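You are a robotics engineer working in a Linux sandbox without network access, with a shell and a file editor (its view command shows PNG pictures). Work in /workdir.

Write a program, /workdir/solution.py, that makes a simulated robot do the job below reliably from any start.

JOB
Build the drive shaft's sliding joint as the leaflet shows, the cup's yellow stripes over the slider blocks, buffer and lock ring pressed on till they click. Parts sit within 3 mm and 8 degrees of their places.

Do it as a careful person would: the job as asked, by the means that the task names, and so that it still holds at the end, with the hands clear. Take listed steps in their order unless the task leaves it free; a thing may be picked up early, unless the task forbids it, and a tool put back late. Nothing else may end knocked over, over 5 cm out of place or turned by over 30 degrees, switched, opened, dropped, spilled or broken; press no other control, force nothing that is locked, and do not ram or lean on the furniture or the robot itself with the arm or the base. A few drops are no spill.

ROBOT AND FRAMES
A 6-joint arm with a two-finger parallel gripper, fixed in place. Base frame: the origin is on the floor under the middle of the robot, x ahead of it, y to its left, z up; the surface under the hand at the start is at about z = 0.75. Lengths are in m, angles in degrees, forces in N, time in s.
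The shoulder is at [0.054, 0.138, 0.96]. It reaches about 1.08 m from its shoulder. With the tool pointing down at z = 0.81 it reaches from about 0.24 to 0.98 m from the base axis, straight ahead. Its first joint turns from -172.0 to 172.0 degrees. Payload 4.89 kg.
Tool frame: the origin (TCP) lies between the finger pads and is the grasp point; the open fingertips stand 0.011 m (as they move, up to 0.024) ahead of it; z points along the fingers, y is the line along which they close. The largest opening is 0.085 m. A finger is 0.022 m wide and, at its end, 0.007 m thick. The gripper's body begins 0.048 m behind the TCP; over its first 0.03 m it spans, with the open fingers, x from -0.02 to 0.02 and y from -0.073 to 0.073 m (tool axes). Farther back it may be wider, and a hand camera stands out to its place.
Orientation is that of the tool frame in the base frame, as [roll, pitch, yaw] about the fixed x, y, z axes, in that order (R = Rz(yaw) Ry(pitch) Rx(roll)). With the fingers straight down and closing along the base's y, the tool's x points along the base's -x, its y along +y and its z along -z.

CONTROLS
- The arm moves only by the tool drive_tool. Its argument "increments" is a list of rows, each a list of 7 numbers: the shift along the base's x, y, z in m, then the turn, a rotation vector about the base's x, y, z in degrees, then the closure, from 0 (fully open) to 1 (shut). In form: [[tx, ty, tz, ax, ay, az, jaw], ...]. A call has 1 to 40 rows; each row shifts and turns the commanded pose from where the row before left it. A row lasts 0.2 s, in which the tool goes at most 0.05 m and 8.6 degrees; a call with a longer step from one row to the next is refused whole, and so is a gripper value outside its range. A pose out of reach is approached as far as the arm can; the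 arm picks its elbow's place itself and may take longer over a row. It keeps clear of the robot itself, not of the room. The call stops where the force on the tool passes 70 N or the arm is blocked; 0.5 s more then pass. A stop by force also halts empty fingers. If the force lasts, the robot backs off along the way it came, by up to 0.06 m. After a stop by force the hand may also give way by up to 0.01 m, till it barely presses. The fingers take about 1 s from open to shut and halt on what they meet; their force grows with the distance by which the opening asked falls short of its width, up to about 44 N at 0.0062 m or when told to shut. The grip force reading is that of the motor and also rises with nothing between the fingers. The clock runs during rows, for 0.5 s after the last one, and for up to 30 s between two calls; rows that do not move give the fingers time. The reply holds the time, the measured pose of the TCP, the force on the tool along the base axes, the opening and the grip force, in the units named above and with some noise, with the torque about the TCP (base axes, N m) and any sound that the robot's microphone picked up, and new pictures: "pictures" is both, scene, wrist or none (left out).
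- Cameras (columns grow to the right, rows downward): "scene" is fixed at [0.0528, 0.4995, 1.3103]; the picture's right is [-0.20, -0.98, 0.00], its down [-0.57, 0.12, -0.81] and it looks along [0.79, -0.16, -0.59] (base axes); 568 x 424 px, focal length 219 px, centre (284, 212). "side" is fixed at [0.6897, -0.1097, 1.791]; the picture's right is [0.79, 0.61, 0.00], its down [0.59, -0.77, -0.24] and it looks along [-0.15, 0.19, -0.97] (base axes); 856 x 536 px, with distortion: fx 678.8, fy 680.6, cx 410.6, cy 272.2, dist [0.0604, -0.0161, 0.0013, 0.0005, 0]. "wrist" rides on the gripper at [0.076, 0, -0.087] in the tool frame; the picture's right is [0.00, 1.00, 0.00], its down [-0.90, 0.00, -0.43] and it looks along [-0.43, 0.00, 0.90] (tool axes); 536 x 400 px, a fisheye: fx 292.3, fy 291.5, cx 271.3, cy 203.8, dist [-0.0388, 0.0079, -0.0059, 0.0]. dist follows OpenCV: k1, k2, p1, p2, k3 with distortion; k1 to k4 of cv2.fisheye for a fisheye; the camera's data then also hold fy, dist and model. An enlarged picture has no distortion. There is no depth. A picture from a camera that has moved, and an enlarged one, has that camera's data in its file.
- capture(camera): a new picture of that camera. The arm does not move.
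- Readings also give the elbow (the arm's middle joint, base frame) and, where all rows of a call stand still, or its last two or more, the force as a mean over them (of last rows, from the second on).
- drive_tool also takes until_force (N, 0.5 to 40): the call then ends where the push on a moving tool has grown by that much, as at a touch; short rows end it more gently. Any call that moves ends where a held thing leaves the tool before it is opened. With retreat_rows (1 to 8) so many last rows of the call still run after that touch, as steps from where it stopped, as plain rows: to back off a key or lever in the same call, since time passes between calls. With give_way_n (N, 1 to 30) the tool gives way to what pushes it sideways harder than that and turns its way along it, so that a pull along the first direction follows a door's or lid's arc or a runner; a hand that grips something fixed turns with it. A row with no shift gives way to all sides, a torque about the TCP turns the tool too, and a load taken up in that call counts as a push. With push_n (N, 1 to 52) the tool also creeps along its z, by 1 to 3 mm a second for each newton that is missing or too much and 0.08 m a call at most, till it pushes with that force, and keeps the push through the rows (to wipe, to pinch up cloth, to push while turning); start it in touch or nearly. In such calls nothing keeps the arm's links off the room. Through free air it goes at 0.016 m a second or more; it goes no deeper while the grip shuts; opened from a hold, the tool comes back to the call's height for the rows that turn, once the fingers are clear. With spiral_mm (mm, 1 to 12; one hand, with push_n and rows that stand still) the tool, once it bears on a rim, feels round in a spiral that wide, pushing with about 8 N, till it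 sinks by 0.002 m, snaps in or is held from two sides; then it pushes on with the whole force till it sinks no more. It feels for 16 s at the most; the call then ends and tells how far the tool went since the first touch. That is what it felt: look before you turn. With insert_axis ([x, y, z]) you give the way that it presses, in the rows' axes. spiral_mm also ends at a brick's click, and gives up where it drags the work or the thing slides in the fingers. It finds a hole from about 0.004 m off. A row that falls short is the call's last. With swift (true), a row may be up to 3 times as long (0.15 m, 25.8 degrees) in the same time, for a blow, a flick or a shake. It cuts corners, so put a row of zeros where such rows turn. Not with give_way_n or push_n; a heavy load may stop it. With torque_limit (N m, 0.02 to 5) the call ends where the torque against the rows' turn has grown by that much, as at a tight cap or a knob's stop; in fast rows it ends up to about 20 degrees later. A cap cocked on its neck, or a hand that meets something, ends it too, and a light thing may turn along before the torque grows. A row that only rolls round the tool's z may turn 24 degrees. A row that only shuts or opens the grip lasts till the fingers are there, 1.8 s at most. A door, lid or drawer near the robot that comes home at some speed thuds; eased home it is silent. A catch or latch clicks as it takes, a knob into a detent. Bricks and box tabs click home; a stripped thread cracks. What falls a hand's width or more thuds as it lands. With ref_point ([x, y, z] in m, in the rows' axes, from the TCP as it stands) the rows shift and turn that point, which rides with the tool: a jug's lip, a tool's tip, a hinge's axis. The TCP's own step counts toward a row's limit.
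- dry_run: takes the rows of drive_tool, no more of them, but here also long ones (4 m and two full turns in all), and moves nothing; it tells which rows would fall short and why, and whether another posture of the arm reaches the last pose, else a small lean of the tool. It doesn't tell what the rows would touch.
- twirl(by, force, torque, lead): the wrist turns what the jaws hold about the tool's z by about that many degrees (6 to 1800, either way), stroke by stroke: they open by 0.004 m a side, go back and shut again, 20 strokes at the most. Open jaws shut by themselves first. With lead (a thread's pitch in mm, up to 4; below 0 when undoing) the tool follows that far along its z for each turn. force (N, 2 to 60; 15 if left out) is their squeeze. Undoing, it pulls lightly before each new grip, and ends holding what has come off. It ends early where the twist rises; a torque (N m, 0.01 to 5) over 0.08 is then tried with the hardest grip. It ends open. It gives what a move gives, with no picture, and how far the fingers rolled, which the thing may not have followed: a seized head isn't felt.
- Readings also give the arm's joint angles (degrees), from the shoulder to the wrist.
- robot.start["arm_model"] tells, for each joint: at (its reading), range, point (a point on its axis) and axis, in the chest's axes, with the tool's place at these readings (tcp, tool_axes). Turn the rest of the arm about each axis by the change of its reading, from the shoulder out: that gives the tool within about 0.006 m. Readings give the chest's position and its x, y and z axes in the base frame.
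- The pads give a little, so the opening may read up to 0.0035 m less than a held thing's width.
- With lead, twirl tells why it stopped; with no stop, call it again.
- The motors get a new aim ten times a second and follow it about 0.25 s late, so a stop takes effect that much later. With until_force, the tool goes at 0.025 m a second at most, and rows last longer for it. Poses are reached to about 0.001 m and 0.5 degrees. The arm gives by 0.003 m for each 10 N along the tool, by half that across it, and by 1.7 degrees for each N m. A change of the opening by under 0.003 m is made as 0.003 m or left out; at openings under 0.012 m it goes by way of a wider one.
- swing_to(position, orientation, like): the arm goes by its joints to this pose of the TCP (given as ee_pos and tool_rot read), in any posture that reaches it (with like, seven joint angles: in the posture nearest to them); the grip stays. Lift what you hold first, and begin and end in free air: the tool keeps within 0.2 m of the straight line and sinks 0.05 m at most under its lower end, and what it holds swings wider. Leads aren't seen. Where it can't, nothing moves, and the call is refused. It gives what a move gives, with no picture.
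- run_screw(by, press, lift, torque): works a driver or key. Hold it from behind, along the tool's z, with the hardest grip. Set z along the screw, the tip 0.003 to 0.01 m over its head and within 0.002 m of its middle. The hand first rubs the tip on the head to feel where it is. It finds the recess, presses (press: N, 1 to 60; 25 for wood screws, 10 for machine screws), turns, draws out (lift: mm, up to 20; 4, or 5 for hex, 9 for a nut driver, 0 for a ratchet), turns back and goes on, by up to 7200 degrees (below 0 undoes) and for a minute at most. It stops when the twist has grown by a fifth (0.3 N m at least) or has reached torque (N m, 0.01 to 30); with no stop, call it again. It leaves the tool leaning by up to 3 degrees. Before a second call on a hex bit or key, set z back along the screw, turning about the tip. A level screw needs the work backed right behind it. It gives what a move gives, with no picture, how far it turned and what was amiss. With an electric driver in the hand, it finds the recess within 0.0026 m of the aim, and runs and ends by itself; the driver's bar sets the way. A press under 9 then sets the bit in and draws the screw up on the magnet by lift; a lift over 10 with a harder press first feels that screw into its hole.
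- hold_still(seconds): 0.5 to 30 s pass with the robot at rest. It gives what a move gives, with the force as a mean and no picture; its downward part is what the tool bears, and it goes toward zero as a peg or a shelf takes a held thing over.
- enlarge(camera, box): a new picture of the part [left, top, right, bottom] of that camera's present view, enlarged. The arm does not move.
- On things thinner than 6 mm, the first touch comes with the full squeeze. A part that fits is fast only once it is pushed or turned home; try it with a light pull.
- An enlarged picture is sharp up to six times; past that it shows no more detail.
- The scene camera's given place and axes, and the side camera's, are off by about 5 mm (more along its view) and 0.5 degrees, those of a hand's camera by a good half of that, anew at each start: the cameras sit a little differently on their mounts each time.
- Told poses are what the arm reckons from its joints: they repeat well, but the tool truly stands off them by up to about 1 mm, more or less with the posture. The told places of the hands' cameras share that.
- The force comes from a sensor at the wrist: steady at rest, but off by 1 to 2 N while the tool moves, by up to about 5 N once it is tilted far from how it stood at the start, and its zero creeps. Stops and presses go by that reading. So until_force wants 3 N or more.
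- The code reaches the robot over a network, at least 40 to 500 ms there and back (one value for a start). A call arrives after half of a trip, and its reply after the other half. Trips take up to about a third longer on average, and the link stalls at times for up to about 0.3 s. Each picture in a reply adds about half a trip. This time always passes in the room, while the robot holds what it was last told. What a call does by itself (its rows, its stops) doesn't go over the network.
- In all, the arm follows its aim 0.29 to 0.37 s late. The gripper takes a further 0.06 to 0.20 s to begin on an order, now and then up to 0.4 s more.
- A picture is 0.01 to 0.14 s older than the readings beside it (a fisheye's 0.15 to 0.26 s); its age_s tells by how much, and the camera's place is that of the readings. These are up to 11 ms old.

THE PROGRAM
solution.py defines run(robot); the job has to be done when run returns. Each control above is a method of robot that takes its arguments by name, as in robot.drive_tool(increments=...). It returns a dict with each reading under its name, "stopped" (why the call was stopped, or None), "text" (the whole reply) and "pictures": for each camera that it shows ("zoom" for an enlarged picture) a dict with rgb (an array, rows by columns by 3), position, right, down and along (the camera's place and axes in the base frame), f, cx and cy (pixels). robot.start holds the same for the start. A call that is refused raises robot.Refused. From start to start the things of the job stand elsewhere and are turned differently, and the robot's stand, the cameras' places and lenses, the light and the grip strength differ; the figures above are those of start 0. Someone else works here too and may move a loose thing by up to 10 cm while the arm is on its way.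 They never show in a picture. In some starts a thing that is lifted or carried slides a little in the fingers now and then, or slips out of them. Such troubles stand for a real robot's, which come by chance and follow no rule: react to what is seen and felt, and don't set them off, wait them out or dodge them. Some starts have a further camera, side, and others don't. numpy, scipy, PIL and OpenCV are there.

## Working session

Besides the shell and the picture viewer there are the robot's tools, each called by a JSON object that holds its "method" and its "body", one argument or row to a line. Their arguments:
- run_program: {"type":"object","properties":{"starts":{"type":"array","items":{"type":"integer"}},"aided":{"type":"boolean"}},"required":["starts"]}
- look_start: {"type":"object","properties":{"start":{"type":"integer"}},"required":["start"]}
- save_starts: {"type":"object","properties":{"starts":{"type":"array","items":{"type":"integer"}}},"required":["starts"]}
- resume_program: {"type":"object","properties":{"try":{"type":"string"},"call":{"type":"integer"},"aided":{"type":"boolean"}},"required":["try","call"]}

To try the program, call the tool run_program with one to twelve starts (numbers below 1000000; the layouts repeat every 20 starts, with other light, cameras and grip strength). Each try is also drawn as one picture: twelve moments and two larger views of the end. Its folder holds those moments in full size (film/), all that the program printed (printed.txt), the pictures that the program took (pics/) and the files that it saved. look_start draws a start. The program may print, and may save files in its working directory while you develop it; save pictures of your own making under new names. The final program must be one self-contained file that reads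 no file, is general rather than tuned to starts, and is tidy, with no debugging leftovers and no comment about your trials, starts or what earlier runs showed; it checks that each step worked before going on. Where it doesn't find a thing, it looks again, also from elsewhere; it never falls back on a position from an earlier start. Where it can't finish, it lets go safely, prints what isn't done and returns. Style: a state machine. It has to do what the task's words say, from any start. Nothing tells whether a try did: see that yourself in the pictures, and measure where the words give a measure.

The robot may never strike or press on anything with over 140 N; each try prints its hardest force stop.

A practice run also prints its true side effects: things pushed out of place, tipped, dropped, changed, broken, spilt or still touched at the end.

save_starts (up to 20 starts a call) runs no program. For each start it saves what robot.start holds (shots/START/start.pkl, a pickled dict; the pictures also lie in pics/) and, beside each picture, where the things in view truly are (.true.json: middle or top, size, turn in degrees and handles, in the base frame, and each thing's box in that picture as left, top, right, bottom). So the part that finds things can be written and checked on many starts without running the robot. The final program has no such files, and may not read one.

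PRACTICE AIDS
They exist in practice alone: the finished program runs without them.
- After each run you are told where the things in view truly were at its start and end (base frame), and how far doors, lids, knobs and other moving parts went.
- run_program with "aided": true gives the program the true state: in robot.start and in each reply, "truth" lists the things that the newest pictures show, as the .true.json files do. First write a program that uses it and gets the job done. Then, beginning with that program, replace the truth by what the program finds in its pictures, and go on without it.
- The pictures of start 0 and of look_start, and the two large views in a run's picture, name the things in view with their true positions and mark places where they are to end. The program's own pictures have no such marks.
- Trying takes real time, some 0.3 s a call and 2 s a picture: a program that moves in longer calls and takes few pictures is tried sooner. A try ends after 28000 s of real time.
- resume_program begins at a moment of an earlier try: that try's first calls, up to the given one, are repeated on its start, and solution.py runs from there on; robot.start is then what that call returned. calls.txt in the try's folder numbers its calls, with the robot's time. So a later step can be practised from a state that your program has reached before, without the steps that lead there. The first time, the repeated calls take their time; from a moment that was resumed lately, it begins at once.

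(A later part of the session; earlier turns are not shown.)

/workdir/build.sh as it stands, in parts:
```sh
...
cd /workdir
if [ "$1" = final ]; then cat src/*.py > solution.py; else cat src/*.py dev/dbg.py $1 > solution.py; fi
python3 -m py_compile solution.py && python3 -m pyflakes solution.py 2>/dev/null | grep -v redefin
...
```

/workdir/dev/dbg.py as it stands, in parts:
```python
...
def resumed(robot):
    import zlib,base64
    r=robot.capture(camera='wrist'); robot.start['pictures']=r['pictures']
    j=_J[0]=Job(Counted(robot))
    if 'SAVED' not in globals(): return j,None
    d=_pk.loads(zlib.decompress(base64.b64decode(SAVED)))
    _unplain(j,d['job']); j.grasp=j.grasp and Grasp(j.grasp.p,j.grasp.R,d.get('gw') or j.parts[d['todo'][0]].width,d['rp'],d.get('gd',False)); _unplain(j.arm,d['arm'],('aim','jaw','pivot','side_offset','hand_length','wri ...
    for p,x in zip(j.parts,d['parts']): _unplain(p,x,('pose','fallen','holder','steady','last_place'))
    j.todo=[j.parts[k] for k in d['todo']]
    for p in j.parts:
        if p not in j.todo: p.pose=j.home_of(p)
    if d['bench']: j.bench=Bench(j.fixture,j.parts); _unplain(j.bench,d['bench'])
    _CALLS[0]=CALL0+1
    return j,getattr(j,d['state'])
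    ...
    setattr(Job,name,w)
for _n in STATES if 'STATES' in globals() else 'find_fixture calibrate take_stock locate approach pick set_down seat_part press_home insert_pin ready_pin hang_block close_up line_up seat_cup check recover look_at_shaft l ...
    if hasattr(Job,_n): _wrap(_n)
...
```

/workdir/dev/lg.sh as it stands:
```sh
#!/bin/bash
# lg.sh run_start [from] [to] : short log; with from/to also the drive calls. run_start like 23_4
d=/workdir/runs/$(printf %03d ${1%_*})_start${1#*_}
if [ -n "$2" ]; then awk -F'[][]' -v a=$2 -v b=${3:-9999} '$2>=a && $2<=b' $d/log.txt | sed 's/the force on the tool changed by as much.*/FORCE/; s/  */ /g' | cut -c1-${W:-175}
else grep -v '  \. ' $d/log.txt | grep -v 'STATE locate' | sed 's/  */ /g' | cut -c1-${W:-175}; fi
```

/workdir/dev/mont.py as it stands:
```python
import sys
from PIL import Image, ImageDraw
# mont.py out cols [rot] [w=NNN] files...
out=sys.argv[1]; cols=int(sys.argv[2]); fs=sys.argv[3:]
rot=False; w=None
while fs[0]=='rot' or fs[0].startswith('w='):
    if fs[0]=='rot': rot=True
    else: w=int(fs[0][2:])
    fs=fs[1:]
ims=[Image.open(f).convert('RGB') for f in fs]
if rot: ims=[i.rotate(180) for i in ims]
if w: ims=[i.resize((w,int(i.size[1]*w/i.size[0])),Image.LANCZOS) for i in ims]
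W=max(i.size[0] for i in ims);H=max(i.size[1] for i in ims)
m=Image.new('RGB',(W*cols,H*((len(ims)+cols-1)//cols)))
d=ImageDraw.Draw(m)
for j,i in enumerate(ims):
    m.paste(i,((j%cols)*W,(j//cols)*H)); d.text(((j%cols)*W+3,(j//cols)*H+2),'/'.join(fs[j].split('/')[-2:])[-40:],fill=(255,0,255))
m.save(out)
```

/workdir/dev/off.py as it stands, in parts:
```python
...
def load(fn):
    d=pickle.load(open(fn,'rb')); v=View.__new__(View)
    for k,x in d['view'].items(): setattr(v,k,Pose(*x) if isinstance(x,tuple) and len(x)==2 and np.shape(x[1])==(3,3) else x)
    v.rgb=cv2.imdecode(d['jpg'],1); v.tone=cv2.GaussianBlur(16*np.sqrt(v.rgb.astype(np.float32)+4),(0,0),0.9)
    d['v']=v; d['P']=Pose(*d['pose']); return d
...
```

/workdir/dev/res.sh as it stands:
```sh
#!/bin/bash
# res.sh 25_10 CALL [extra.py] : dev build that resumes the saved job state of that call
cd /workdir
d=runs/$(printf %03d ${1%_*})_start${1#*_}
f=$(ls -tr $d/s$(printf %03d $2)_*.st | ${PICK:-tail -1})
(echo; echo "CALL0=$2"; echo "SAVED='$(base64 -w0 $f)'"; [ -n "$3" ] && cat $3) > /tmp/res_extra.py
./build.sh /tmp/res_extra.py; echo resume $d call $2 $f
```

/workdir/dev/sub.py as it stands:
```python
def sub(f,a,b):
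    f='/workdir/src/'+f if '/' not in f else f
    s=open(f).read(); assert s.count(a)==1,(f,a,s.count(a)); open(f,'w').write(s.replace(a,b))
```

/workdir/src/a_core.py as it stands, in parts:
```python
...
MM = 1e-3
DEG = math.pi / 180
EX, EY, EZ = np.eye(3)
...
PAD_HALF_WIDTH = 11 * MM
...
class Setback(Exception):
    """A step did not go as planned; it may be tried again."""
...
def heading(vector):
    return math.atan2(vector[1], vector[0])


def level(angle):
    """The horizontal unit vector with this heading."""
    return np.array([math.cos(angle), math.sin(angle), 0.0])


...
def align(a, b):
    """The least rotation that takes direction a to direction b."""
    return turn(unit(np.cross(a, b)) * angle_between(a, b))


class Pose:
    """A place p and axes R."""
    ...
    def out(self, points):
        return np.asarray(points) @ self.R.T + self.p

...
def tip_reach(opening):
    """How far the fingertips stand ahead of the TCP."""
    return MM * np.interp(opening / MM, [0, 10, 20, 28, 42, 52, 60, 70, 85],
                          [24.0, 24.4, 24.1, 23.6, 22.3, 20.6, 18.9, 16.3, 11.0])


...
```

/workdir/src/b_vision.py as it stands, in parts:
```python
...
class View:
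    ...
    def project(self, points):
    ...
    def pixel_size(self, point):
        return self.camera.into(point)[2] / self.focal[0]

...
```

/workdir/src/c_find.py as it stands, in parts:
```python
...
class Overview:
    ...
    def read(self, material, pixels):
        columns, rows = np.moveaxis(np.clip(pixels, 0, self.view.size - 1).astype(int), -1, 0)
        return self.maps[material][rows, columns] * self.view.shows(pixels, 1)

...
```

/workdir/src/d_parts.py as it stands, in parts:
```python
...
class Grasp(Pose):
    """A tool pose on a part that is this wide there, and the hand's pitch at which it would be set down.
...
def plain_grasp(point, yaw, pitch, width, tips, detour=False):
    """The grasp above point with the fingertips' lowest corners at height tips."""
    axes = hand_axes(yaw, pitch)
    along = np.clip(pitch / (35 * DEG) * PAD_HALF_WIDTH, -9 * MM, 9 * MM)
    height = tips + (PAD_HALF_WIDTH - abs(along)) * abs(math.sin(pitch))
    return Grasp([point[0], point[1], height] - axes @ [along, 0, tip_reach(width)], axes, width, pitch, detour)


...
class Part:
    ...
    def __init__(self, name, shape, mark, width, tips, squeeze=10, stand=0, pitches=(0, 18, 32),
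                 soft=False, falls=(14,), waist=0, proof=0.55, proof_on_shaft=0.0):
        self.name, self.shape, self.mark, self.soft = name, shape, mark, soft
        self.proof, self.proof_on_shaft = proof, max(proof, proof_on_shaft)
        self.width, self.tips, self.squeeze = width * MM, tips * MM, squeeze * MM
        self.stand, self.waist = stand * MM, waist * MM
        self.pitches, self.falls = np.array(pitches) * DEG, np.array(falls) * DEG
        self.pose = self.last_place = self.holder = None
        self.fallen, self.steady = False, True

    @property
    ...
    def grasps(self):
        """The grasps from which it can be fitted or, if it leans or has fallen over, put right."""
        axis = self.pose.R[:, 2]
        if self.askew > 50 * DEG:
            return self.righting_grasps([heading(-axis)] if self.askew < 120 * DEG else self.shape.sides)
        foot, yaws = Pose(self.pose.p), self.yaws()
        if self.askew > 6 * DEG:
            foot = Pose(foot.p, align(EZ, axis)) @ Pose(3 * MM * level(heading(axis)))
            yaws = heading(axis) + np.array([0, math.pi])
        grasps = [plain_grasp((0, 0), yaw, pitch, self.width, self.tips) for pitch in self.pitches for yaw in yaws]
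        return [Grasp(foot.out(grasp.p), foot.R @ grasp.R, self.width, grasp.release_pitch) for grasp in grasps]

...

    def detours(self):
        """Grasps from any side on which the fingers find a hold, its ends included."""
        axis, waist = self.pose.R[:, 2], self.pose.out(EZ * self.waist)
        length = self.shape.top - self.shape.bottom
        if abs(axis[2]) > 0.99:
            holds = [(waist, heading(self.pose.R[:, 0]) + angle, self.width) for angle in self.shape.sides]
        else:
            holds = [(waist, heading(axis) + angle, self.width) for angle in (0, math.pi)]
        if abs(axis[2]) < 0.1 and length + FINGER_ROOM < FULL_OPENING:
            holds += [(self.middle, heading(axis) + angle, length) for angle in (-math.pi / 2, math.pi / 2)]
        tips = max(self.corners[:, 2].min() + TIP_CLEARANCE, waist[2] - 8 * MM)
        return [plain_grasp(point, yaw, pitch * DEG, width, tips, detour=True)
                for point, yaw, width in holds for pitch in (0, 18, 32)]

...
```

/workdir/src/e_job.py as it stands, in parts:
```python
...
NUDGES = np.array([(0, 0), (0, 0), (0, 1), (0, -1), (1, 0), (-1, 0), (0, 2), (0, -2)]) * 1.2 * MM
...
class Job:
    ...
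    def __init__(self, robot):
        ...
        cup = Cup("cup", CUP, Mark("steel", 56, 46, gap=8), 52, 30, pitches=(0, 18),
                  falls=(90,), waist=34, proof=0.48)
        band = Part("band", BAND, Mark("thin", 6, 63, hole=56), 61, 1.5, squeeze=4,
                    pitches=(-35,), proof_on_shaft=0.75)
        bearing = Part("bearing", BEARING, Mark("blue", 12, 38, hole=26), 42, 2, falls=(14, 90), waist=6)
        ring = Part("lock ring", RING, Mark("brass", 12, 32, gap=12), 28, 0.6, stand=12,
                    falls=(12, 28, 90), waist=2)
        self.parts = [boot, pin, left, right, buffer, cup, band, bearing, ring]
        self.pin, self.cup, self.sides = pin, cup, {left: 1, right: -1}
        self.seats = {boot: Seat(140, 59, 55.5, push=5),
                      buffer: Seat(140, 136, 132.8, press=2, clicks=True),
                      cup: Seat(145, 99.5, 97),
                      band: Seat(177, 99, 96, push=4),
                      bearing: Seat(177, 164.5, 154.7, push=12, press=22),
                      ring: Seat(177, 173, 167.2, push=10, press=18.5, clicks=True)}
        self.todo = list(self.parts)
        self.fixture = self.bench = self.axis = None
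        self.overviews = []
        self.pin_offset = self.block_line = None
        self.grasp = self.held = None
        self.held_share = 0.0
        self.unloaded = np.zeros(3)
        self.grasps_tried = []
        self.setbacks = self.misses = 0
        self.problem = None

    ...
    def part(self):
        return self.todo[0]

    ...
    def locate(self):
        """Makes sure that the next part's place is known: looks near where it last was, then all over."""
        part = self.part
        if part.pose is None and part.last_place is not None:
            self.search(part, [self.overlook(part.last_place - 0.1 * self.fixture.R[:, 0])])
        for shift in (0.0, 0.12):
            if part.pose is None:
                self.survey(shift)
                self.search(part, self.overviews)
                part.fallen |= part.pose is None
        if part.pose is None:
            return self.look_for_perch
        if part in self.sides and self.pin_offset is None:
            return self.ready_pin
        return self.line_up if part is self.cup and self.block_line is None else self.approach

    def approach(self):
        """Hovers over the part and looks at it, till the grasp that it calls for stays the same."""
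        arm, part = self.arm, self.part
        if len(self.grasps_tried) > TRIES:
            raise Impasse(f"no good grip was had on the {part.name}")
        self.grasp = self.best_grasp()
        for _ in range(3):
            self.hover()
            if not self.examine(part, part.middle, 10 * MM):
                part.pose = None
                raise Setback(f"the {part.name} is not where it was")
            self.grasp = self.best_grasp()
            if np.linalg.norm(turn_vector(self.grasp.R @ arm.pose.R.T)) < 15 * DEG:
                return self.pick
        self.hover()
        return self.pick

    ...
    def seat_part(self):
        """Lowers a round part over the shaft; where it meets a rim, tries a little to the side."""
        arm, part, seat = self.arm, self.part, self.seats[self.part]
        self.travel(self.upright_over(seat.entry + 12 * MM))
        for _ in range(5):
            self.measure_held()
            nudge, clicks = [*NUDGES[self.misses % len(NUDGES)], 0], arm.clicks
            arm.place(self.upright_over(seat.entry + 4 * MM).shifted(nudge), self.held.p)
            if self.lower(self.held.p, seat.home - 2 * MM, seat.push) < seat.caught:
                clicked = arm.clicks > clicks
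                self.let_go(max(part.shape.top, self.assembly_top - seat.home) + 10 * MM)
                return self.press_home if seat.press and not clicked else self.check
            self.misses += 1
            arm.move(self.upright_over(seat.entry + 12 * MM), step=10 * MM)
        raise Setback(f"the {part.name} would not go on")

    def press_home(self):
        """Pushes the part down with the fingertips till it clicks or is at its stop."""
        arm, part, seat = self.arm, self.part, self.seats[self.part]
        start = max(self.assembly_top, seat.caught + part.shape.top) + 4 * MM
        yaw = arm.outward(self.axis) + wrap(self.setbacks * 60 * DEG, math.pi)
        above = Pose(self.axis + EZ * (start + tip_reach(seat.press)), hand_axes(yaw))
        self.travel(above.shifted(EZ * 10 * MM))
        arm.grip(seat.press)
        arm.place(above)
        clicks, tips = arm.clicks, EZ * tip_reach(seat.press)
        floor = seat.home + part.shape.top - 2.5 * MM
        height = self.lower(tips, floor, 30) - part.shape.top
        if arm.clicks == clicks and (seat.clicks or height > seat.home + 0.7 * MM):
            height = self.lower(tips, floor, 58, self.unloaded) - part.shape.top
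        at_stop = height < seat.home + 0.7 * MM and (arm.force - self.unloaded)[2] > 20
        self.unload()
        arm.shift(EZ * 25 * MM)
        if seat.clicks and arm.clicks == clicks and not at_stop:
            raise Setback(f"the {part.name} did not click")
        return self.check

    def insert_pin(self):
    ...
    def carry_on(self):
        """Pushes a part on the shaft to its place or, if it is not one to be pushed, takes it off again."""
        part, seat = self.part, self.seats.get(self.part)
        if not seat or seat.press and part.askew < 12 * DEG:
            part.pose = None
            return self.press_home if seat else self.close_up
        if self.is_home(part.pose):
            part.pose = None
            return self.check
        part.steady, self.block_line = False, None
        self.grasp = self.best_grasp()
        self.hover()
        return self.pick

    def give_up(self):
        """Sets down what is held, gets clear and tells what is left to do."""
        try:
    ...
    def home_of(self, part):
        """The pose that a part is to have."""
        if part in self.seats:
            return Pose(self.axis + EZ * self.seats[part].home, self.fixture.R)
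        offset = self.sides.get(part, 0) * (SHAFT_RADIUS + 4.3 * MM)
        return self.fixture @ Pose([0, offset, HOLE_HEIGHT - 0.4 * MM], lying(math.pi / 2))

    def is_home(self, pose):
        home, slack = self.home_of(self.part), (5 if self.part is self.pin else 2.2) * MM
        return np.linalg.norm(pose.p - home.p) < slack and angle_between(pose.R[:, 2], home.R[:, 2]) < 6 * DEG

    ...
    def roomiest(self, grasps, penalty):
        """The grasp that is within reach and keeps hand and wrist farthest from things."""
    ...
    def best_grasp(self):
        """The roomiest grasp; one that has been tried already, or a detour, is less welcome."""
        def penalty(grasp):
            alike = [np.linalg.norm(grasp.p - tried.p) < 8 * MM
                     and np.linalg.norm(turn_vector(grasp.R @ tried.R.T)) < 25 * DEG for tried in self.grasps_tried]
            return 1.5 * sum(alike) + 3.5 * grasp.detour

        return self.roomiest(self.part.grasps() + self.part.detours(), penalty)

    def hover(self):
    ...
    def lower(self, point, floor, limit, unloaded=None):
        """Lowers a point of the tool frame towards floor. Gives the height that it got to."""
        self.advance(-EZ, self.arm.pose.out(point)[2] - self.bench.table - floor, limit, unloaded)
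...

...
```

```bash
cd /workdir && for r in 37_52 37_40 37_43 37_44 38_64 38_70 40_62 39_66; do echo == $r; d=runs/$(printf %03d ${r%_*})_start${r#*_}; grep ' F \[.*mount' $d/log.txt | cut -c1-60; awk '/STATE pick lock/{f=1} f' $d/log.txt | sed 's/  */ /g; s/the force on the tool changed by as much.*/FORCE/' | grep -E 'grip<pick|feel<adv|snap|click|ring_find|ring_meas' | tail -8 | cut -c1-170; done
```

```text
== 37_52
[32] F [729.8  29.9 749.8] 0.11 mount [ 0.3 -0.6 -0.   0.9 -
[420] . grip<pick [ 54.2 -279.7 36.7] [-179.9, 0.0, 160.1] F [ 0.5 -0.8 -0.5] w28.1 g36 
[421] fit o095_ring_meas q 0.90 p [ 785.1 -249.8 763.8] moved [-0.3 0.1 0. ] rot [-0. 0.1 -0. ] err [0.1, 0.2, -0.2] yaw -90 tilt 0
[423] fit o096_ring_meas q 0.82 p [729.6 28.9 940.9] moved [-0. 0.1 0. ] rot [-0. 0.1 -0. ] err [-0.4, -0.1, -0.1] yaw -70 tilt 0
[426] . feel<advance<lower<seat_part [ -0.6 -1. 193.1] [-179.8, 0.1, 179.8] F [ 1. -0.7 0.6] w28.1 g36 !! stopped in row 8: FORCE
[437] . feel<advance<lower<press_home [ 0.8 -0.7 196.8] [-179.8, 0.1, -177.6] F [ 0.5 -0.7 0.1] w18.3 g0 !! stopped in row 7: FORCE
[442] . shift<advance<lower<press_home [ 0.6 -0.8 195.5] [-179.9, 0.5, -177.6] F [-0.4 0.6 25.5] w18.8 g2 !! heard: snap
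[446] fit o097_ring_find q 0.86 p [730.3 29. 918.8] moved [ 0.1 -0. -0.2] rot [0.1 0.4 0. ] err [0.3, -0.0, -0.2] yaw -71 tilt 0
== 37_40
[32] F [579.8  80.2 750. ] 0.04 mount [ 0.2 -1.3 -0.6  0.5  
[383] . grip<pick [ 54.7 -279.7 36.7] [179.8, 0.3, 160.0] F [-0.8 -0.2 0.7] w28.1 g33 
[384] fit o082_ring_meas q 0.89 p [ 635. -199.5 764.1] moved [-0.1 0. 0. ] rot [-0. 0. 0.] err [-0.0, 0.5, 0.1] yaw -90 tilt 0
[386] fit o083_ring_meas q 0.91 p [579.6 81.2 942.1] moved [-0. -0. 0.] rot [-0. 0. 0.] err [-0.4, 0.2, 0.1] yaw -70 tilt 1
[391] . feel<advance<lower<seat_part [ 0.3 -0.2 199.4] [179.8, 0.7, -179.8] F [-0.8 0.2 0.8] w28.1 g32 !! stopped in row 6: FORCE
[393] . feel<advance<lower<seat_part [ 0.1 -0.4 193.1] [179.9, 0.7, -179.8] F [-0.7 -0.6 1.3] w28.1 g33 !! stopped in row 5: FORCE
[404] . feel<advance<lower<press_home [ 1. -0.6 196.7] [179.7, 0.4, -171.0] F [-0.1 -0.2 2. ] w18.4 g0 !! stopped in row 7: FORCE
[408] . shift<advance<lower<press_home [ 0.4 -0.3 195.4] [179.8, 0.7, -171.0] F [-1.5 -0.8 21.4] w18.7 g0 !! heard: snap
[412] fit o084_ring_find q 0.88 p [580.2 80.1 919.1] moved [-0. -0.1 -0.1] rot [0.1 0.3 0. ] err [0.2, 0.1, 0.1] yaw -70 tilt 0
== 37_43
[32] F [580.3  30.3 749.7] 0.03 mount [ 0.3 -1.3 -0.2 -1.8  
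[345] . grip<pick [ 55.2 -279.7 36.9] [179.9, 0.0, 159.9] F [-0.3 -0.2 0.5] w28.2 g30 
[346] fit o078_ring_meas q 0.86 p [ 635.5 -249.2 763.8] moved [ 0.1 -0. 0. ] rot [-0. 0.1 0. ] err [0.5, -0.2, -0.2] yaw -90 tilt 0
[348] fit o079_ring_meas q 0.87 p [580.1 30.8 940.6] moved [-0.1 0. 0. ] rot [-0. 0.1 0. ] err [0.1, -0.2, -0.4] yaw -70 tilt 0
[353] . feel<advance<lower<seat_part [ 0.3 -0.7 193.5] [179.8, 0.2, 179.7] F [ 0.4 -0.1 1.2] w28.2 g30 !! stopped in row 9: FORCE
[364] . feel<advance<lower<press_home [ 0.2 0.1 196.9] [179.9, -0.1, -176.7] F [0. 0. 1.3] w18.2 g0 !! stopped in row 6: FORCE
[369] . shift<advance<lower<press_home [ 0.3 -0.4 195.7] [-180.0, 0.3, -176.7] F [-3.6 0.1 28.4] w18.9 g2 !! heard: snap
[373] fit o080_ring_find q 0.83 p [580.6 30.1 919.1] moved [-0. 0.2 0.2] rot [ 0.1 0.3 -0. ] err [0.6, 0.1, 0.1] yaw -70 tilt 0
== 37_44
[32] F [580.6  30.7 750. ] 0.24 mount [-1.  -1.3  2.6  2.3 -
[351] . grip<pick [ 53.6 -280.8 36.1] [180.0, 0.2, 160.0] F [-0.4 -0.2 0.6] w28.1 g37 
[352] fit o077_ring_meas q 0.88 p [ 635.7 -250. 763.9] moved [-0.1 -0. 0. ] rot [-0. 0.1 0. ] err [0.7, -0.0, -0.1] yaw -90 tilt 0
[354] fit o078_ring_meas q 0.85 p [580.4 28.4 941.7] moved [-0. -0. 0.] rot [ 0. 0.1 -0. ] err [0.4, 0.4, -0.3] yaw -69 tilt 0
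[357] . feel<advance<lower<seat_part [ -0.2 -0.4 192.7] [-179.9, 0.2, -179.6] F [ 0.1 -0.3 1.4] w28.1 g37 !! stopped in row 8: FORCE
[367] . feel<advance<lower<press_home [ -0. -0.4 196.9] [-179.9, 0.2, -176.4] F [ 0.1 -0.3 1.6] w18.2 g0 !! stopped in row 7: FORCE
[372] . shift<advance<lower<press_home [ -0.6 -0.5 195.6] [-180.0, 0.6, -176.3] F [-2.6 1.3 27.3] w18.5 g2 !! heard: snap
[376] fit o079_ring_find q 0.86 p [580.7 30.4 919.1] moved [-0. 0.1 -0.1] rot [0.1 0.4 0. ] err [0.7, 0.4, 0.1] yaw -69 tilt 0
== 38_64
[32] F [579.9  30.  750. ] 0.03 mount [-0.8 -2.3  5.5 -4.6  
[516] fit o130_ring_meas q 0.89 p [ 634.8 -250.1 763.9] moved [ 0. -0. 0.] rot [-0. 0.1 0. ] 
[532] . grip<pick [ 37.1 -144.7 24. ] [-179.9, -0.1, 169.8] F [-0.2 -0.2 1.2] w28.1 g36 
[533] fit o139_ring_meas q 0.90 p [ 617. -114.8 751.9] moved [-0.1 -0. 0. ] rot [-0. 0. -0.] 
[535] fit o140_ring_meas q 0.90 p [579.4 29.5 941.1] moved [-0.1 -0. 0. ] rot [ 0. 0. -0.] 
[538] . feel<advance<lower<seat_part [ -0. -0.3 192.6] [-179.8, 0.0, -179.8] F [ 0. -0.2 0.9] w28.1 g37 !! stopped in row 9: FORCE
[550] . feel<advance<lower<press_home [ 0.3 -0.5 196.9] [-179.9, 0.2, -116.8] F [ 0.1 -0.1 1.5] w18.4 g0 !! stopped in row 6: FORCE
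[556] . shift<advance<lower<press_home [ 0.6 -0.5 195.4] [-179.7, 0.3, -116.8] F [-2.4 0.7 31.7] w18.8 g2 !! heard: snap
[560] fit o141_ring_find q 0.83 p [579.9 30. 918.7] moved [-0.1 0.2 -0.5] rot [0.1 0.3 0. ] 
== 38_70
[32] F [580.1  80.2 750. ] -0.26 mount [ 1.7  0.  -3.9  2.  
[659] . grip<pick [ 31.3 -156.9 24.7] [180.0, -0.2, 170.0] F [-0.4 0.1 0.4] w27.9 g36 
[660] fit o214_ring_meas q 0.92 p [610. -76.8 752.1] moved [-0. 0. 0.] rot [0. 0. 0.] err [-0.0, 0.2, 0.1] yaw -78 tilt 0
[662] fit o215_ring_meas q 0.90 p [581.5 79.2 941.7] moved [-0. -0. 0.] rot [0. 0. 0.] err [0.5, 0.2, 0.7] yaw -69 tilt 0
[668] . feel<advance<lower<seat_part [ 0.8 -0.4 199.7] [-179.9, -0.3, 179.4] F [-0.2 1.2 0. ] w27.9 g35 !! stopped in row 6: FORCE
[671] . feel<advance<lower<seat_part [ 1.2 -0.3 193.3] [-179.9, -0.3, 179.4] F [-0.2 0.8 -0.6] w27.9 g36 !! stopped in row 4: FORCE
[682] . feel<advance<lower<press_home [ 0.2 -0.6 196.8] [-179.9, -0.1, -111.5] F [-0.2 0.4 -0.2] w18.5 g0 !! stopped in row 7: FORCE
[689] . shift<advance<lower<press_home [ 0.6 -0.9 195.4] [-179.6, 0.1, -111.5] F [-2.9 0.9 36.6] w18.9 g2 !! heard: snap
[693] fit o216_ring_find q 0.85 p [580.5 79.9 919.3] moved [-0. 0.2 0.1] rot [0.1 0.3 0. ] err [0.5, -0.1, 0.3] yaw -69 tilt 0
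== 40_62
[667] . grip<pick [ 53.7 -279.3 35.9] [-179.8, -0.2, 110.0] F [ 0. -0. 1.] w27.5 g32 
[668] fit o007_ring_meas q 0.98 p [ 344. -696. 763.7] moved [-0.1 0.1 0. ] rot [0. 0. 0.] err [1.0, 0.0, -0.3] yaw -135 tilt 1
[670] fit o008_ring_meas q 0.95 p [ 503.4 -457.4 941.5] moved [-0. 0. 0.] rot [0. 0. 0.] err [0.4, 0.6, -0.5] yaw -110 tilt 1
[674] . feel<advance<lower<seat_part [ -0.7 1.2 199.1] [-179.7, -0.2, 135.2] F [ 0.1 -0.2 0.2] w27.5 g32 !! stopped in row 5: FORCE
[676] . feel<advance<lower<seat_part [ -0.4 1.1 192.6] [-179.7, -0.2, 135.2] F [ 0.5 -0.2 1.2] w27.5 g31 !! stopped in row 5: FORCE
[687] . feel<advance<lower<press_home [ -0.3 1.2 196.5] [179.9, -0.1, 134.2] F [ 0.3 -0.3 1.3] w18.8 g0 !! stopped in row 6: FORCE
[692] . shift<advance<lower<press_home [ -0.1 0.7 195.2] [179.9, 0.2, 134.1] F [-2.5 3.3 26. ] w19.1 g1 !! heard: snap
[696] fit o009_ring_find q 0.88 p [ 503.1 -458.5 919. ] moved [0. 0.1 0. ] rot [0.2 0.3 0. ] err [1.1, 0.5, 0.0] yaw -110 tilt 0
== 39_66
[626] . grip<pick [ 54.3 -280.1 36.7] [179.9, 0.0, 169.7] F [-0.5 1.2 -0.1] w27.5 g36 
[627] fit o030_ring_meas q 0.92 p [ 634.3 -150.4 764.1] moved [-0. -0. 0.] rot [-0. 0.1 0. ] err [-0.7, -0.4, 0.1] yaw -90 tilt 0
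[629] fit o031_ring_meas q 0.86 p [579.7 127.8 941.4] moved [-0. -0. 0.] rot [0. 0.1 0. ] err [-0.3, -0.2, 0.4] yaw -80 tilt 0
[634] . feel<advance<lower<seat_part [ -0.7 -0.2 192.9] [179.8, -0.2, 179.8] F [-0.7 1.2 0.4] w27.5 g36 !! stopped in row 8: FORCE
[645] . feel<advance<lower<press_home [ -0.3 -0.5 196.7] [-179.8, 0.1, -166.4] F [-0.7 1.3 1.2] w18.9 g0 !! stopped in row 7: FORCE
[649] . shift<advance<lower<press_home [ -0.4 -0.2 195.4] [-179.9, 0.3, -166.3] F [-2.9 2. 21.2] w18.9 g1 !! heard: snap
[653] fit o032_ring_find q 0.78 p [578.7 129.9 919.4] moved [-0.5 0.6 0.2] rot [-0.1 -0.3 0. ] err [-1.3, -0.1, 0.4] yaw -80 tilt 0
```

```bash
cd /workdir && ls runs/042_start72/*ring_find*.jpg runs/042_start72/*ring_meas*.jpg; python3 dev/mont.py /tmp/m.jpg 2 w=560 runs/042_start72/o141_ring_find.jpg $(ls runs/040_start62/*ring_find.jpg | tail -1) $(ls runs/042_start72/*ring_meas.jpg | tail -1) $(ls runs/040_start62/*ring_meas.jpg | tail -1)
```

```text
runs/042_start72/o139_ring_meas.jpg
runs/042_start72/o140_ring_meas.jpg
runs/042_start72/o141_ring_find.jpg
runs/042_start72/o142_ring_find.jpg
```

View /tmp/m.jpg

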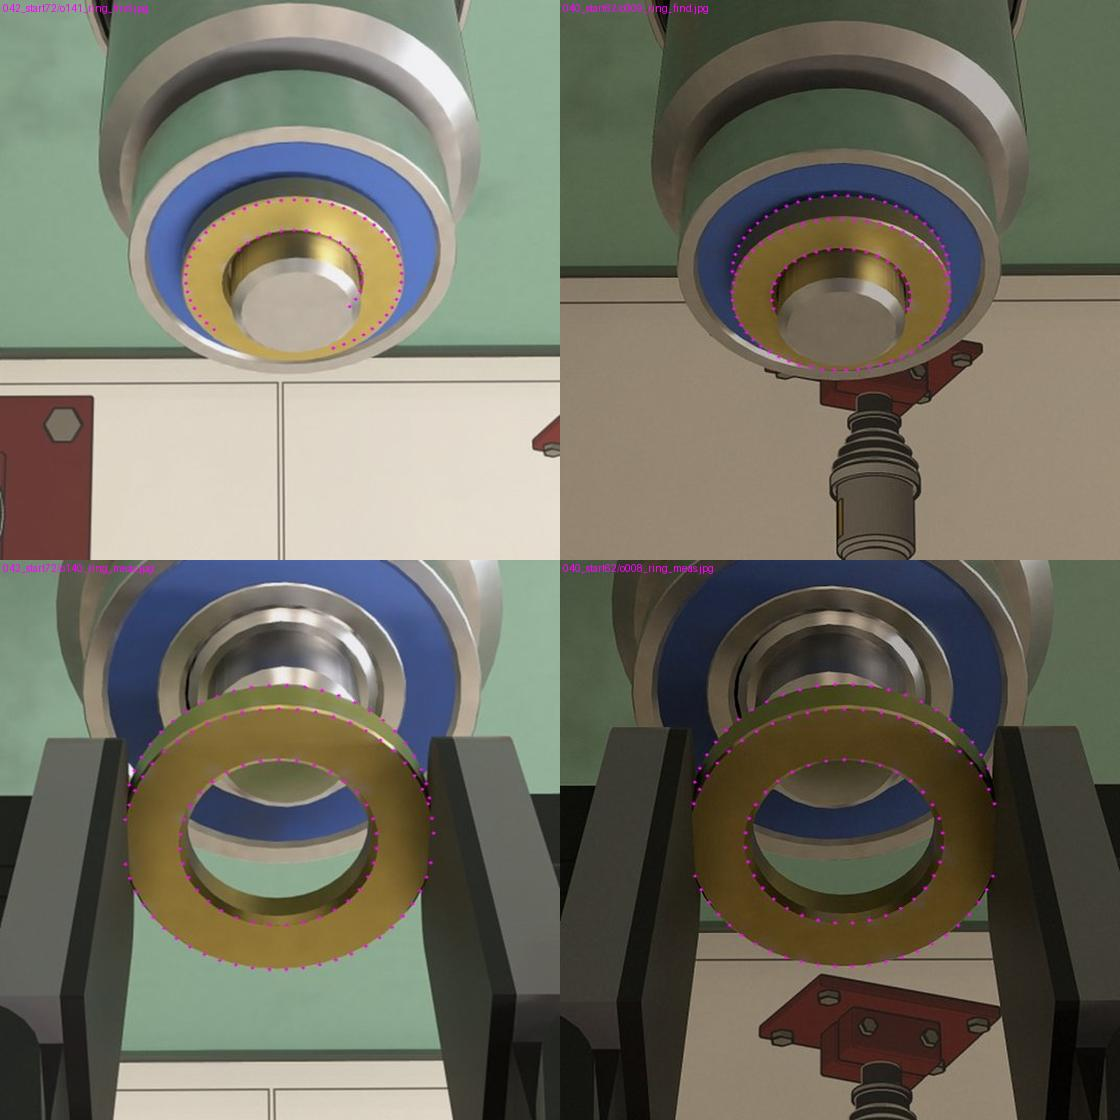

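```bash
cd /workdir && grep ' F \[.*mount' runs/038_start72/log.txt; W=150 dev/lg.sh 38_72 596 648 | grep -E 'press_home|TRUTH|find|STATE' | tail -22; grep TRUTH runs/042_start72/log.txt | cut -c1-420; grep TRUTH runs/038_start72/log.txt | tail -1| cut -c1-420; W=150 dev/lg.sh 42_72 744 748; python3 - <<'E'
import pickle
d=pickle.load(open('/workdir/runs/042_start72/o141_ring_find.pkl','rb'))
for t in d['truth']: print(t)
E
```

```text
[32] F [730.6  30.2 749.9] 0.07 mount [-2.3  3.3 -3.7  2.2 -4.7  4.1]
[630] . grip<press_home [ 0.6 -0.5 215.1] [179.8, 0.1, -117.5] F [ 0.5 -0.5 0.8] w22.1 g0 
[632] . shift<place<press_home [ 0.5 -0.5 204.3] [179.7, 0.1, -117.5] F [ 0.4 -0.7 0.1] w22.1 g0 
[633] . shift<place<press_home [ 0.8 -0.5 205.6] [179.7, 0.1, -117.5] F [ 0.5 -0.8 0.2] w22.1 g0 
[634] . shift<place<press_home [ 0.8 -0.4 204.3] [179.7, 0.1, -117.5] F [ 0.2 -1.1 0.3] w22.1 g0 
[635] . rest<advance<lower<press_home [ 0.8 -0.4 204.3] [179.7, 0.1, -117.5] F [ 0.2 -1.1 0.3] w22.1 g0 
[636] . feel<advance<lower<press_home [ 0.9 -0.5 197.5] [179.8, 0.1, -117.5] F [ 0.5 -1. 0.9] w22.1 g0 !! stopped in row 7: FORCE
[637] . shift<advance<lower<press_home [ 0.9 -0.5 197.4] [179.8, 0.1, -117.5] F [ 0.3 -0.9 2.9] w22.1 g0 
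[638] . shift<advance<lower<press_home [ 0.9 -0.5 197.3] [179.9, 0.1, -117.5] F [-0.7 -0.7 9. ] w22.1 g0 
[639] . shift<advance<lower<press_home [ 1. -0.6 197.3] [179.9, 0.2, -117.5] F [-1.5 -0.4 15. ] w22.4 g1 
[640] . shift<advance<lower<press_home [ 0.9 -1. 195.4] [179.9, 0.2, -117.5] F [-1.4 -0.6 16.1] w22.4 g1 
[641] . shift<advance<lower<press_home [ 1. -0.7 193.5] [180.0, 0.2, -117.5] F [-2.3 -0.2 19.5] w22.4 g2 
[642] . shift<advance<lower<press_home [ 0.4 -0.6 190.9] [-179.8, 0.3, -117.5] F [ 1.2 0.6 19.6] w22.1 g1 
[643] . shift<advance<lower<press_home [ 0.4 -0.5 190.8] [-179.8, 0.2, -117.5] F [-0.7 -0.9 25. ] w22.4 g2 
[644] . shift<advance<lower<press_home [ 0.4 -0.4 190.8] [-179.9, 0.1, -117.5] F [-1.6 -1.1 31.1] w22.4 g2 
[645] . shift<unload<press_home [ 0.3 -0.5 190.8] [-179.9, 0.2, -117.5] F [ 4.1 0.4 11. ] w22.4 g1 
[646] . shift<press_home [ -1.3 -0.8 210.8] [179.7, 0.1, -117.5] F [ 0.2 -0.9 -0. ] w22.1 g0 
[646] STATE check bearing t1223 cpu64
[647] . follow<_follow2<travel<find_on_shaft [-42.1 -0.5 245.3] [179.8, 20.0, 179.7] F [ 1. -0.5 0.9] w85.1 g0 
[648] fit o203_bearing_find q 0.93 p [731.2 29.5 910.8] moved [0.1 0. 0.2] rot [-0.1 -0. -0. ] err [1.2, -0.5, -0.2] yaw 97 tilt 180
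[648] TRUTH [('boot', [-1, 0, 80], 86.0, 0), ('pin', [-1, 0, 121], 91.0, 11), ('block', [0, -16, 120], -89.0, 0), ('block', [-2, 16, 120], 91.0, 0), (
[648] STATE locate lock ring t1226 cpu64
[648] STATE approach lock ring t1226 cpu64
[784] TRUTH [('boot', [-1, 0, 80], 86.0, 0), ('pin', [-1, 0, 121], 92.0, 12), ('block', [-1, -16, 120], -89.0, 1), ('block', [-2, 16, 120], 91.0, 1), ('cup', [-2, 1, 137], -89.0, 3), ('band', [-1, 0, 101], -74.0, 180), ('bearing', [-3, 1, 161], 96.0, 177), ('buffer', [-1, 0, 139], 142.0, 0), ('ring', [-3, 1, 170], -19.0, 178)]
[648] TRUTH [('boot', [-1, 0, 80], 86.0, 0), ('pin', [-1, 0, 121], 91.0, 11), ('block', [0, -16, 120], -89.0, 0), ('block', [-2, 16, 120], 91.0, 0), ('cup', [-1, 0, 137], -88.0, 0), ('band', [-1, -1, 101], -74.0, 180), ('bearing', [-1, 0, 161], 97.0, 180), ('buffer', [-1, 0, 139], 142.0, 0)]
[744] . grip<pick [ -61. -131.1 24.6] [179.9, -0.1, 169.7] F [ 0.3 -0.4 0.7] w28.1 g32 
[745] fit o139_ring_meas q 0.93 p [ 669.8 -100.9 751.9] moved [ 0.2 -0. 0. ] rot [-0. 0. 0.] err [0.8, 0.1, -0.1] yaw -29 tilt 180
[745] STATE seat_part lock ring t1451 cpu42
[746] . follow<travel<seat_part [ 0.9 -1.6 214. ] [179.8, -0.2, 179.9] F [ 0.5 -1.3 0.3] w28.1 g32 
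[747] fit o140_ring_meas q 0.89 p [731.6 28.6 941.3] moved [-0. -0. 0.] rot [-0. 0. 0.] err [0.6, -0.4, 0.3] yaw -18 tilt 180
[748] . follow<move<place<seat_part [ 0.8 -1.8 206.5] [179.8, -0.2, 179.9] F [ 0.4 -0.6 0.2] w28.1 g31 
{'name': 'rubber boot', 'centre': [0.73, 0.03, 0.83], 'size': [0.06, 0.06, 0.049], 'yaw': 86.0, 'tilt': 0, 'foot_top_z': [0.806, 0.855]}
{'name': 'cross pin', 'centre': [0.73, 0.03, 0.871], 'size': [0.04, 0.01, 0.01], 'yaw': 92.0, 'tilt': 12, 'foot_top_z': [0.865, 0.877]}
{'name': 'slider block', 'centre': [0.73, 0.014, 0.87], 'size': [0.008, 0.017, 0.017], 'yaw': -89.0, 'tilt': 1, 'foot_top_z': [0.862, 0.879]}
{'name': 'slider block', 'centre': [0.729, 0.046, 0.87], 'size': [0.008, 0.017, 0.017], 'yaw': 91.0, 'tilt': 1, 'foot_top_z': [0.862, 0.879]}
{'name': 'striped drive cup', 'centre': [0.729, 0.031, 0.887], 'size': [0.052, 0.052, 0.08], 'yaw': -89.0, 'tilt': 3, 'foot_top_z': [0.846, 0.929]}
{'name': 'boot band', 'centre': [0.73, 0.03, 0.851], 'size': [0.061, 0.061, 0.009], 'yaw': -74.0, 'tilt': 180, 'foot_top_z': [0.846, 0.855]}
{'name': 'stub bearing', 'centre': [0.728, 0.031, 0.911], 'size': [0.042, 0.042, 0.012], 'yaw': 96.0, 'tilt': 177, 'foot_top_z': [0.904, 0.919]}
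{'name': 'end buffer', 'centre': [0.73, 0.03, 0.889], 'size': [0.02, 0.02, 0.012], 'yaw': 142.0, 'tilt': 0, 'foot_top_z': [0.883, 0.895]}
{'name': 'lock ring', 'centre': [0.728, 0.031, 0.92], 'size': [0.028, 0.028, 0.004], 'yaw': -19.0, 'tilt': 178, 'foot_top_z': [0.917, 0.922]}
{'name': 'drive shaft leaflet', 'centre': [1.019, 0.03, 0.883], 'size': [0.42, 0.193, 0.265], 'yaw': -90.0, 'tilt': 0, 'foot_top_z': [0.75, 1.015]}
```

View /workdir/start0/pics/000_wrist.png

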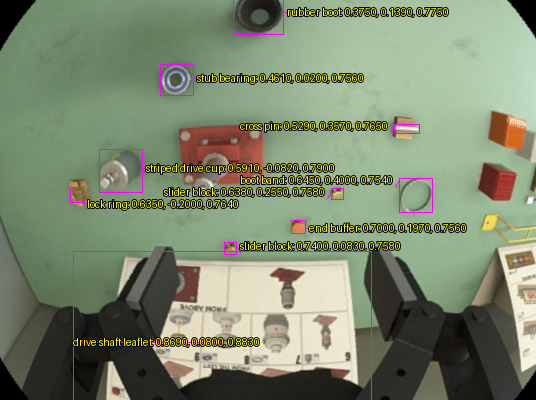

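```bash
cd /workdir && grep -h TRUTH runs/038_start64/log.txt | tail -1 | cut -c200-420; grep -l "('bearing', \[[^]]*\], [-0-9.]*, 180)" runs/03[3-9]_*/log.txt; cat > /tmp/t8.py <<'E'
exec(open('/workdir/dev/off.py').read())
fs=['runs/042_start72/o139_ring_meas.pkl','runs/042_start72/o140_ring_meas.pkl','runs/038_start70/o214_ring_meas.pkl','runs/038_start70/o215_ring_meas.pkl']
ims=[]
for f in fs:
    d=load(f); v=d['v']; c=v.project(d['P'].out(EZ*2*MM)); r=17*MM/v.pixel_size(d['P'].p)
    x,y=c.astype(int); r=int(r); im=v.rgb[max(0,y-r):y+r,max(0,x-r):x+r]
    im=cv2.resize(im,(640,640),interpolation=cv2.INTER_CUBIC); im=(255*(im/255.)**0.7).astype(np.uint8); ims.append(im[...,::-1])
cv2.imwrite('/tmp/m.jpg',np.vstack([np.hstack(ims[:2]),np.hstack(ims[2:])]))
E
python3 /tmp/t8.py
```

```text
9], 156.0, 0)]
runs/038_start70/log.txt
runs/038_start72/log.txt
```

View /tmp/m.jpg

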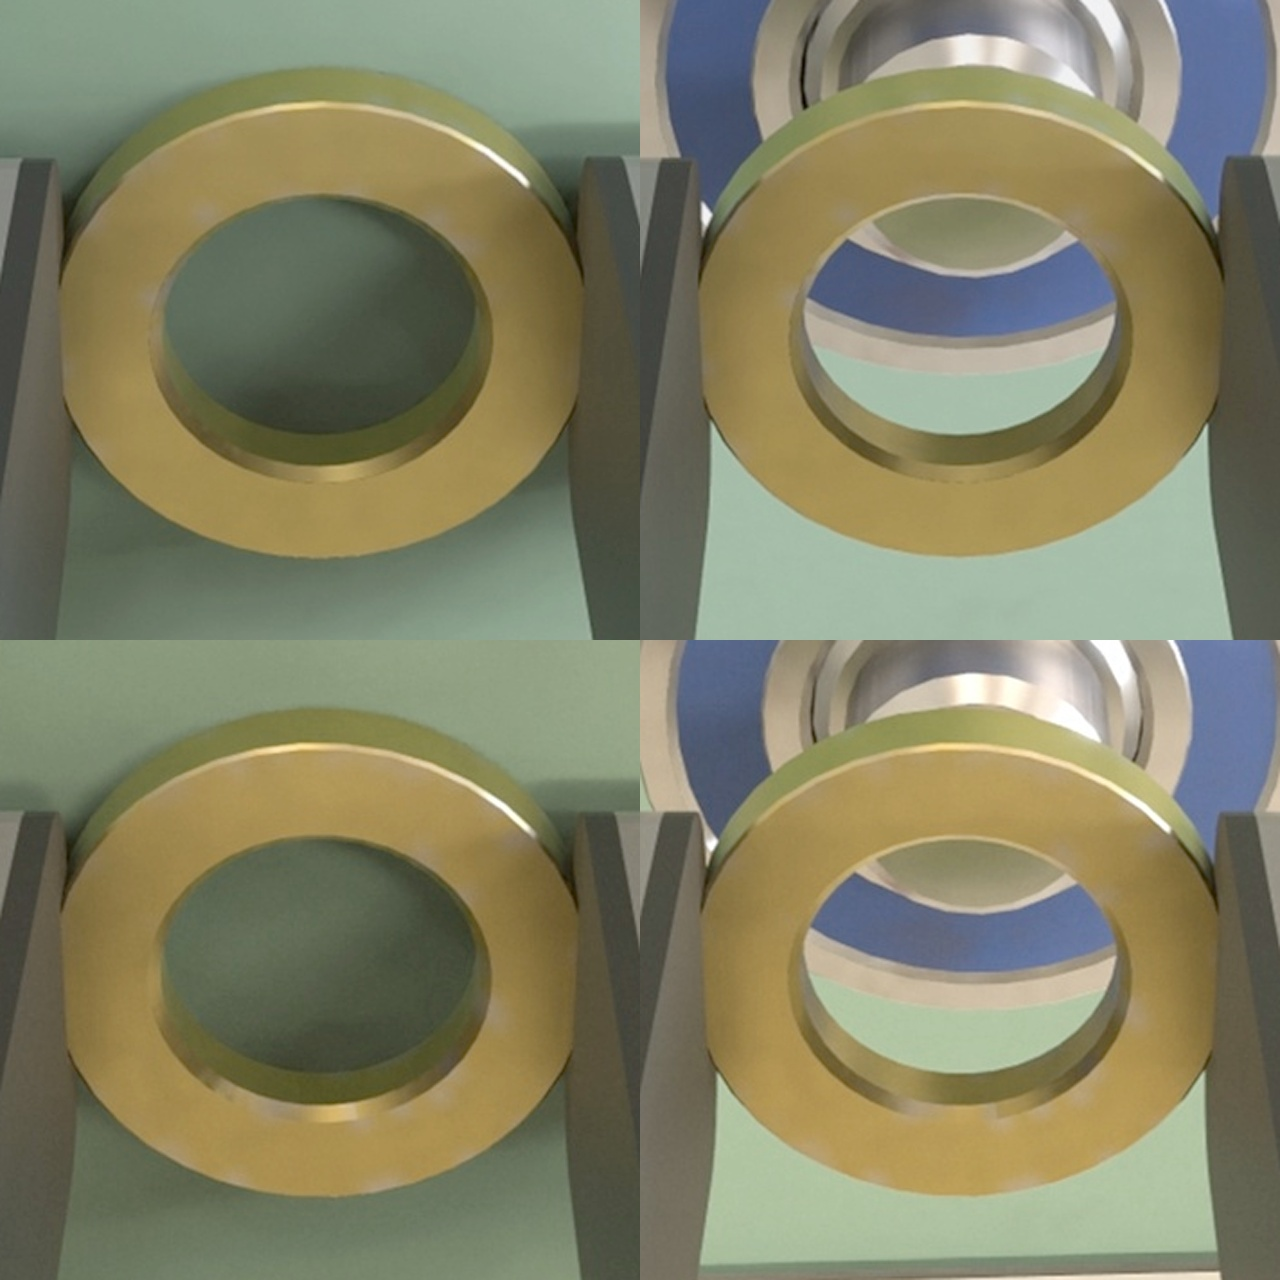

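```bash
cd /workdir && for d in runs/03[3-8]_*; do if grep -q 'STATE finish' $d/log.txt 2>/dev/null; then grep -c 'heard:.*\(snap\|click\)' $d/log.txt; fi; done | sort | uniq -c
cat > /tmp/ed.py <<'E'
exec(open('/workdir/dev/sub.py').read())
sub('d_parts.py','''            foot = Pose(foot.p, align(EZ, axis)) @ Pose(3 * MM * level(heading(axis)))
            yaws = heading(axis) + np.array([0, math.pi])
''','''            foot, yaws = Pose(foot.p, align(EZ, axis)), heading(axis) + np.array([0, math.pi])
''')
sub('d_parts.py','pitch / (35 * DEG) * PAD_HALF_WIDTH','pitch / (27 * DEG) * PAD_HALF_WIDTH')
sub('d_parts.py','''        self.fallen, self.steady = False, True
''','''        self.fallen, self.inverted, self.steady = False, False, True
''')
sub('d_parts.py','''    def detours(self):
''','''    def toppling_grasps(self):
        """Grasps after which a swing of the hand tips a flat part so far that it comes down on its other face."""
        foot = self.pose.p
        grasps = [plain_grasp(foot, yaw, 32 * DEG, self.width, foot[2] + self.tips) for yaw in self.yaws()]
        return [Grasp(grasp.p, grasp.R, self.width, -74 * DEG, detour=True) for grasp in grasps]

    def detours(self):
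''')
sub('e_job.py','''        self.pin, self.cup, self.sides = pin, cup, {left: 1, right: -1}
''','''        self.pin, self.cup, self.ring, self.sides = pin, cup, ring, {left: 1, right: -1}
''')
sub('e_job.py','''        self.setbacks = self.misses = 0
        self.problem''','''        self.setbacks = self.misses = 0
        self.problem''')
sub('e_job.py','''        part.pose = None
        if not ready:
            return self.set_down
''','''        part.pose, part.inverted, arm.clicks = None, part.inverted and not part.steady, 0
        if not ready:
            return self.set_down
''')
sub('e_job.py','''            nudge, clicks = [*NUDGES[self.misses % len(NUDGES)], 0], arm.clicks
''','''            nudge = [*NUDGES[self.misses % len(NUDGES)], 0]
''')
sub('e_job.py','''                clicked = arm.clicks > clicks
''','')
sub('e_job.py','''if seat.press and not clicked else''','''if seat.press and not arm.clicks else''')
sub('e_job.py','''        clicks, tips = arm.clicks, EZ * tip_reach(seat.press)
        floor = seat.home + part.shape.top - 2.5 * MM
        height = self.lower(tips, floor, 30) - part.shape.top
        if arm.clicks == clicks and (seat.clicks or height > seat.home + 0.7 * MM):
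''','''        tips, floor = EZ * tip_reach(seat.press), seat.home + part.shape.top - 2.5 * MM
        height = self.lower(tips, floor, 30) - part.shape.top
        if not arm.clicks and (seat.clicks or height > seat.home + 0.7 * MM):
''')
sub('e_job.py','''        if seat.clicks and arm.clicks == clicks and not at_stop:
            raise Setback(f"the {part.name} did not click")
        return self.check
''','''        if seat.clicks and not arm.clicks:
            if not at_stop:
                raise Setback(f"the {part.name} did not click")
            if part is self.ring and part.fallen:
                # Both faces of the ring look alike, but it clicks only one way up.
                part.pose, part.inverted = self.home_of(part), True
                self.grasps_tried = []
                return self.take_off
        return self.check
''')
sub('e_job.py','''        if self.is_home(part.pose):
            part.pose = None
            return self.check
        part.steady, self.block_line = False, None
        self.grasp = self.best_grasp()
''','''        if self.is_home(part.pose):
            part.pose = None
            return self.check
        return self.take_off

    def take_off(self):
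        """Goes for a part on the shaft, to set it down and begin with it afresh."""
        self.part.steady, self.block_line = False, None
        self.grasp = self.best_grasp()
''')
sub('e_job.py','''        """Pushes a part on the shaft to its place or, if it is not one to be pushed, takes it off again."""''','''        """Chooses how to go on with a part that shows on the shaft."""''')
sub('e_job.py','''        return self.roomiest(self.part.grasps() + self.part.detours(), penalty)
''','''        part = self.part
        return self.roomiest(part.toppling_grasps() if part.inverted and part.steady
                             else part.grasps() + part.detours(), penalty)
''')
sub('/workdir/dev/dbg.py','look_for_perch carry_on give_up','look_for_perch carry_on take_off give_up')
s=open('dev/dbg.py').read().replace("('pose','fallen','holder','steady','last_place')","('pose','fallen','holder','steady','last_place','inverted')"); open('dev/dbg.py','w').write(s)
E
python3 /tmp/ed.py && dev/res.sh 38_72 666
```

```text
     37 2
resume runs/038_start72 call 666 runs/038_start72/s666_locate.st
```

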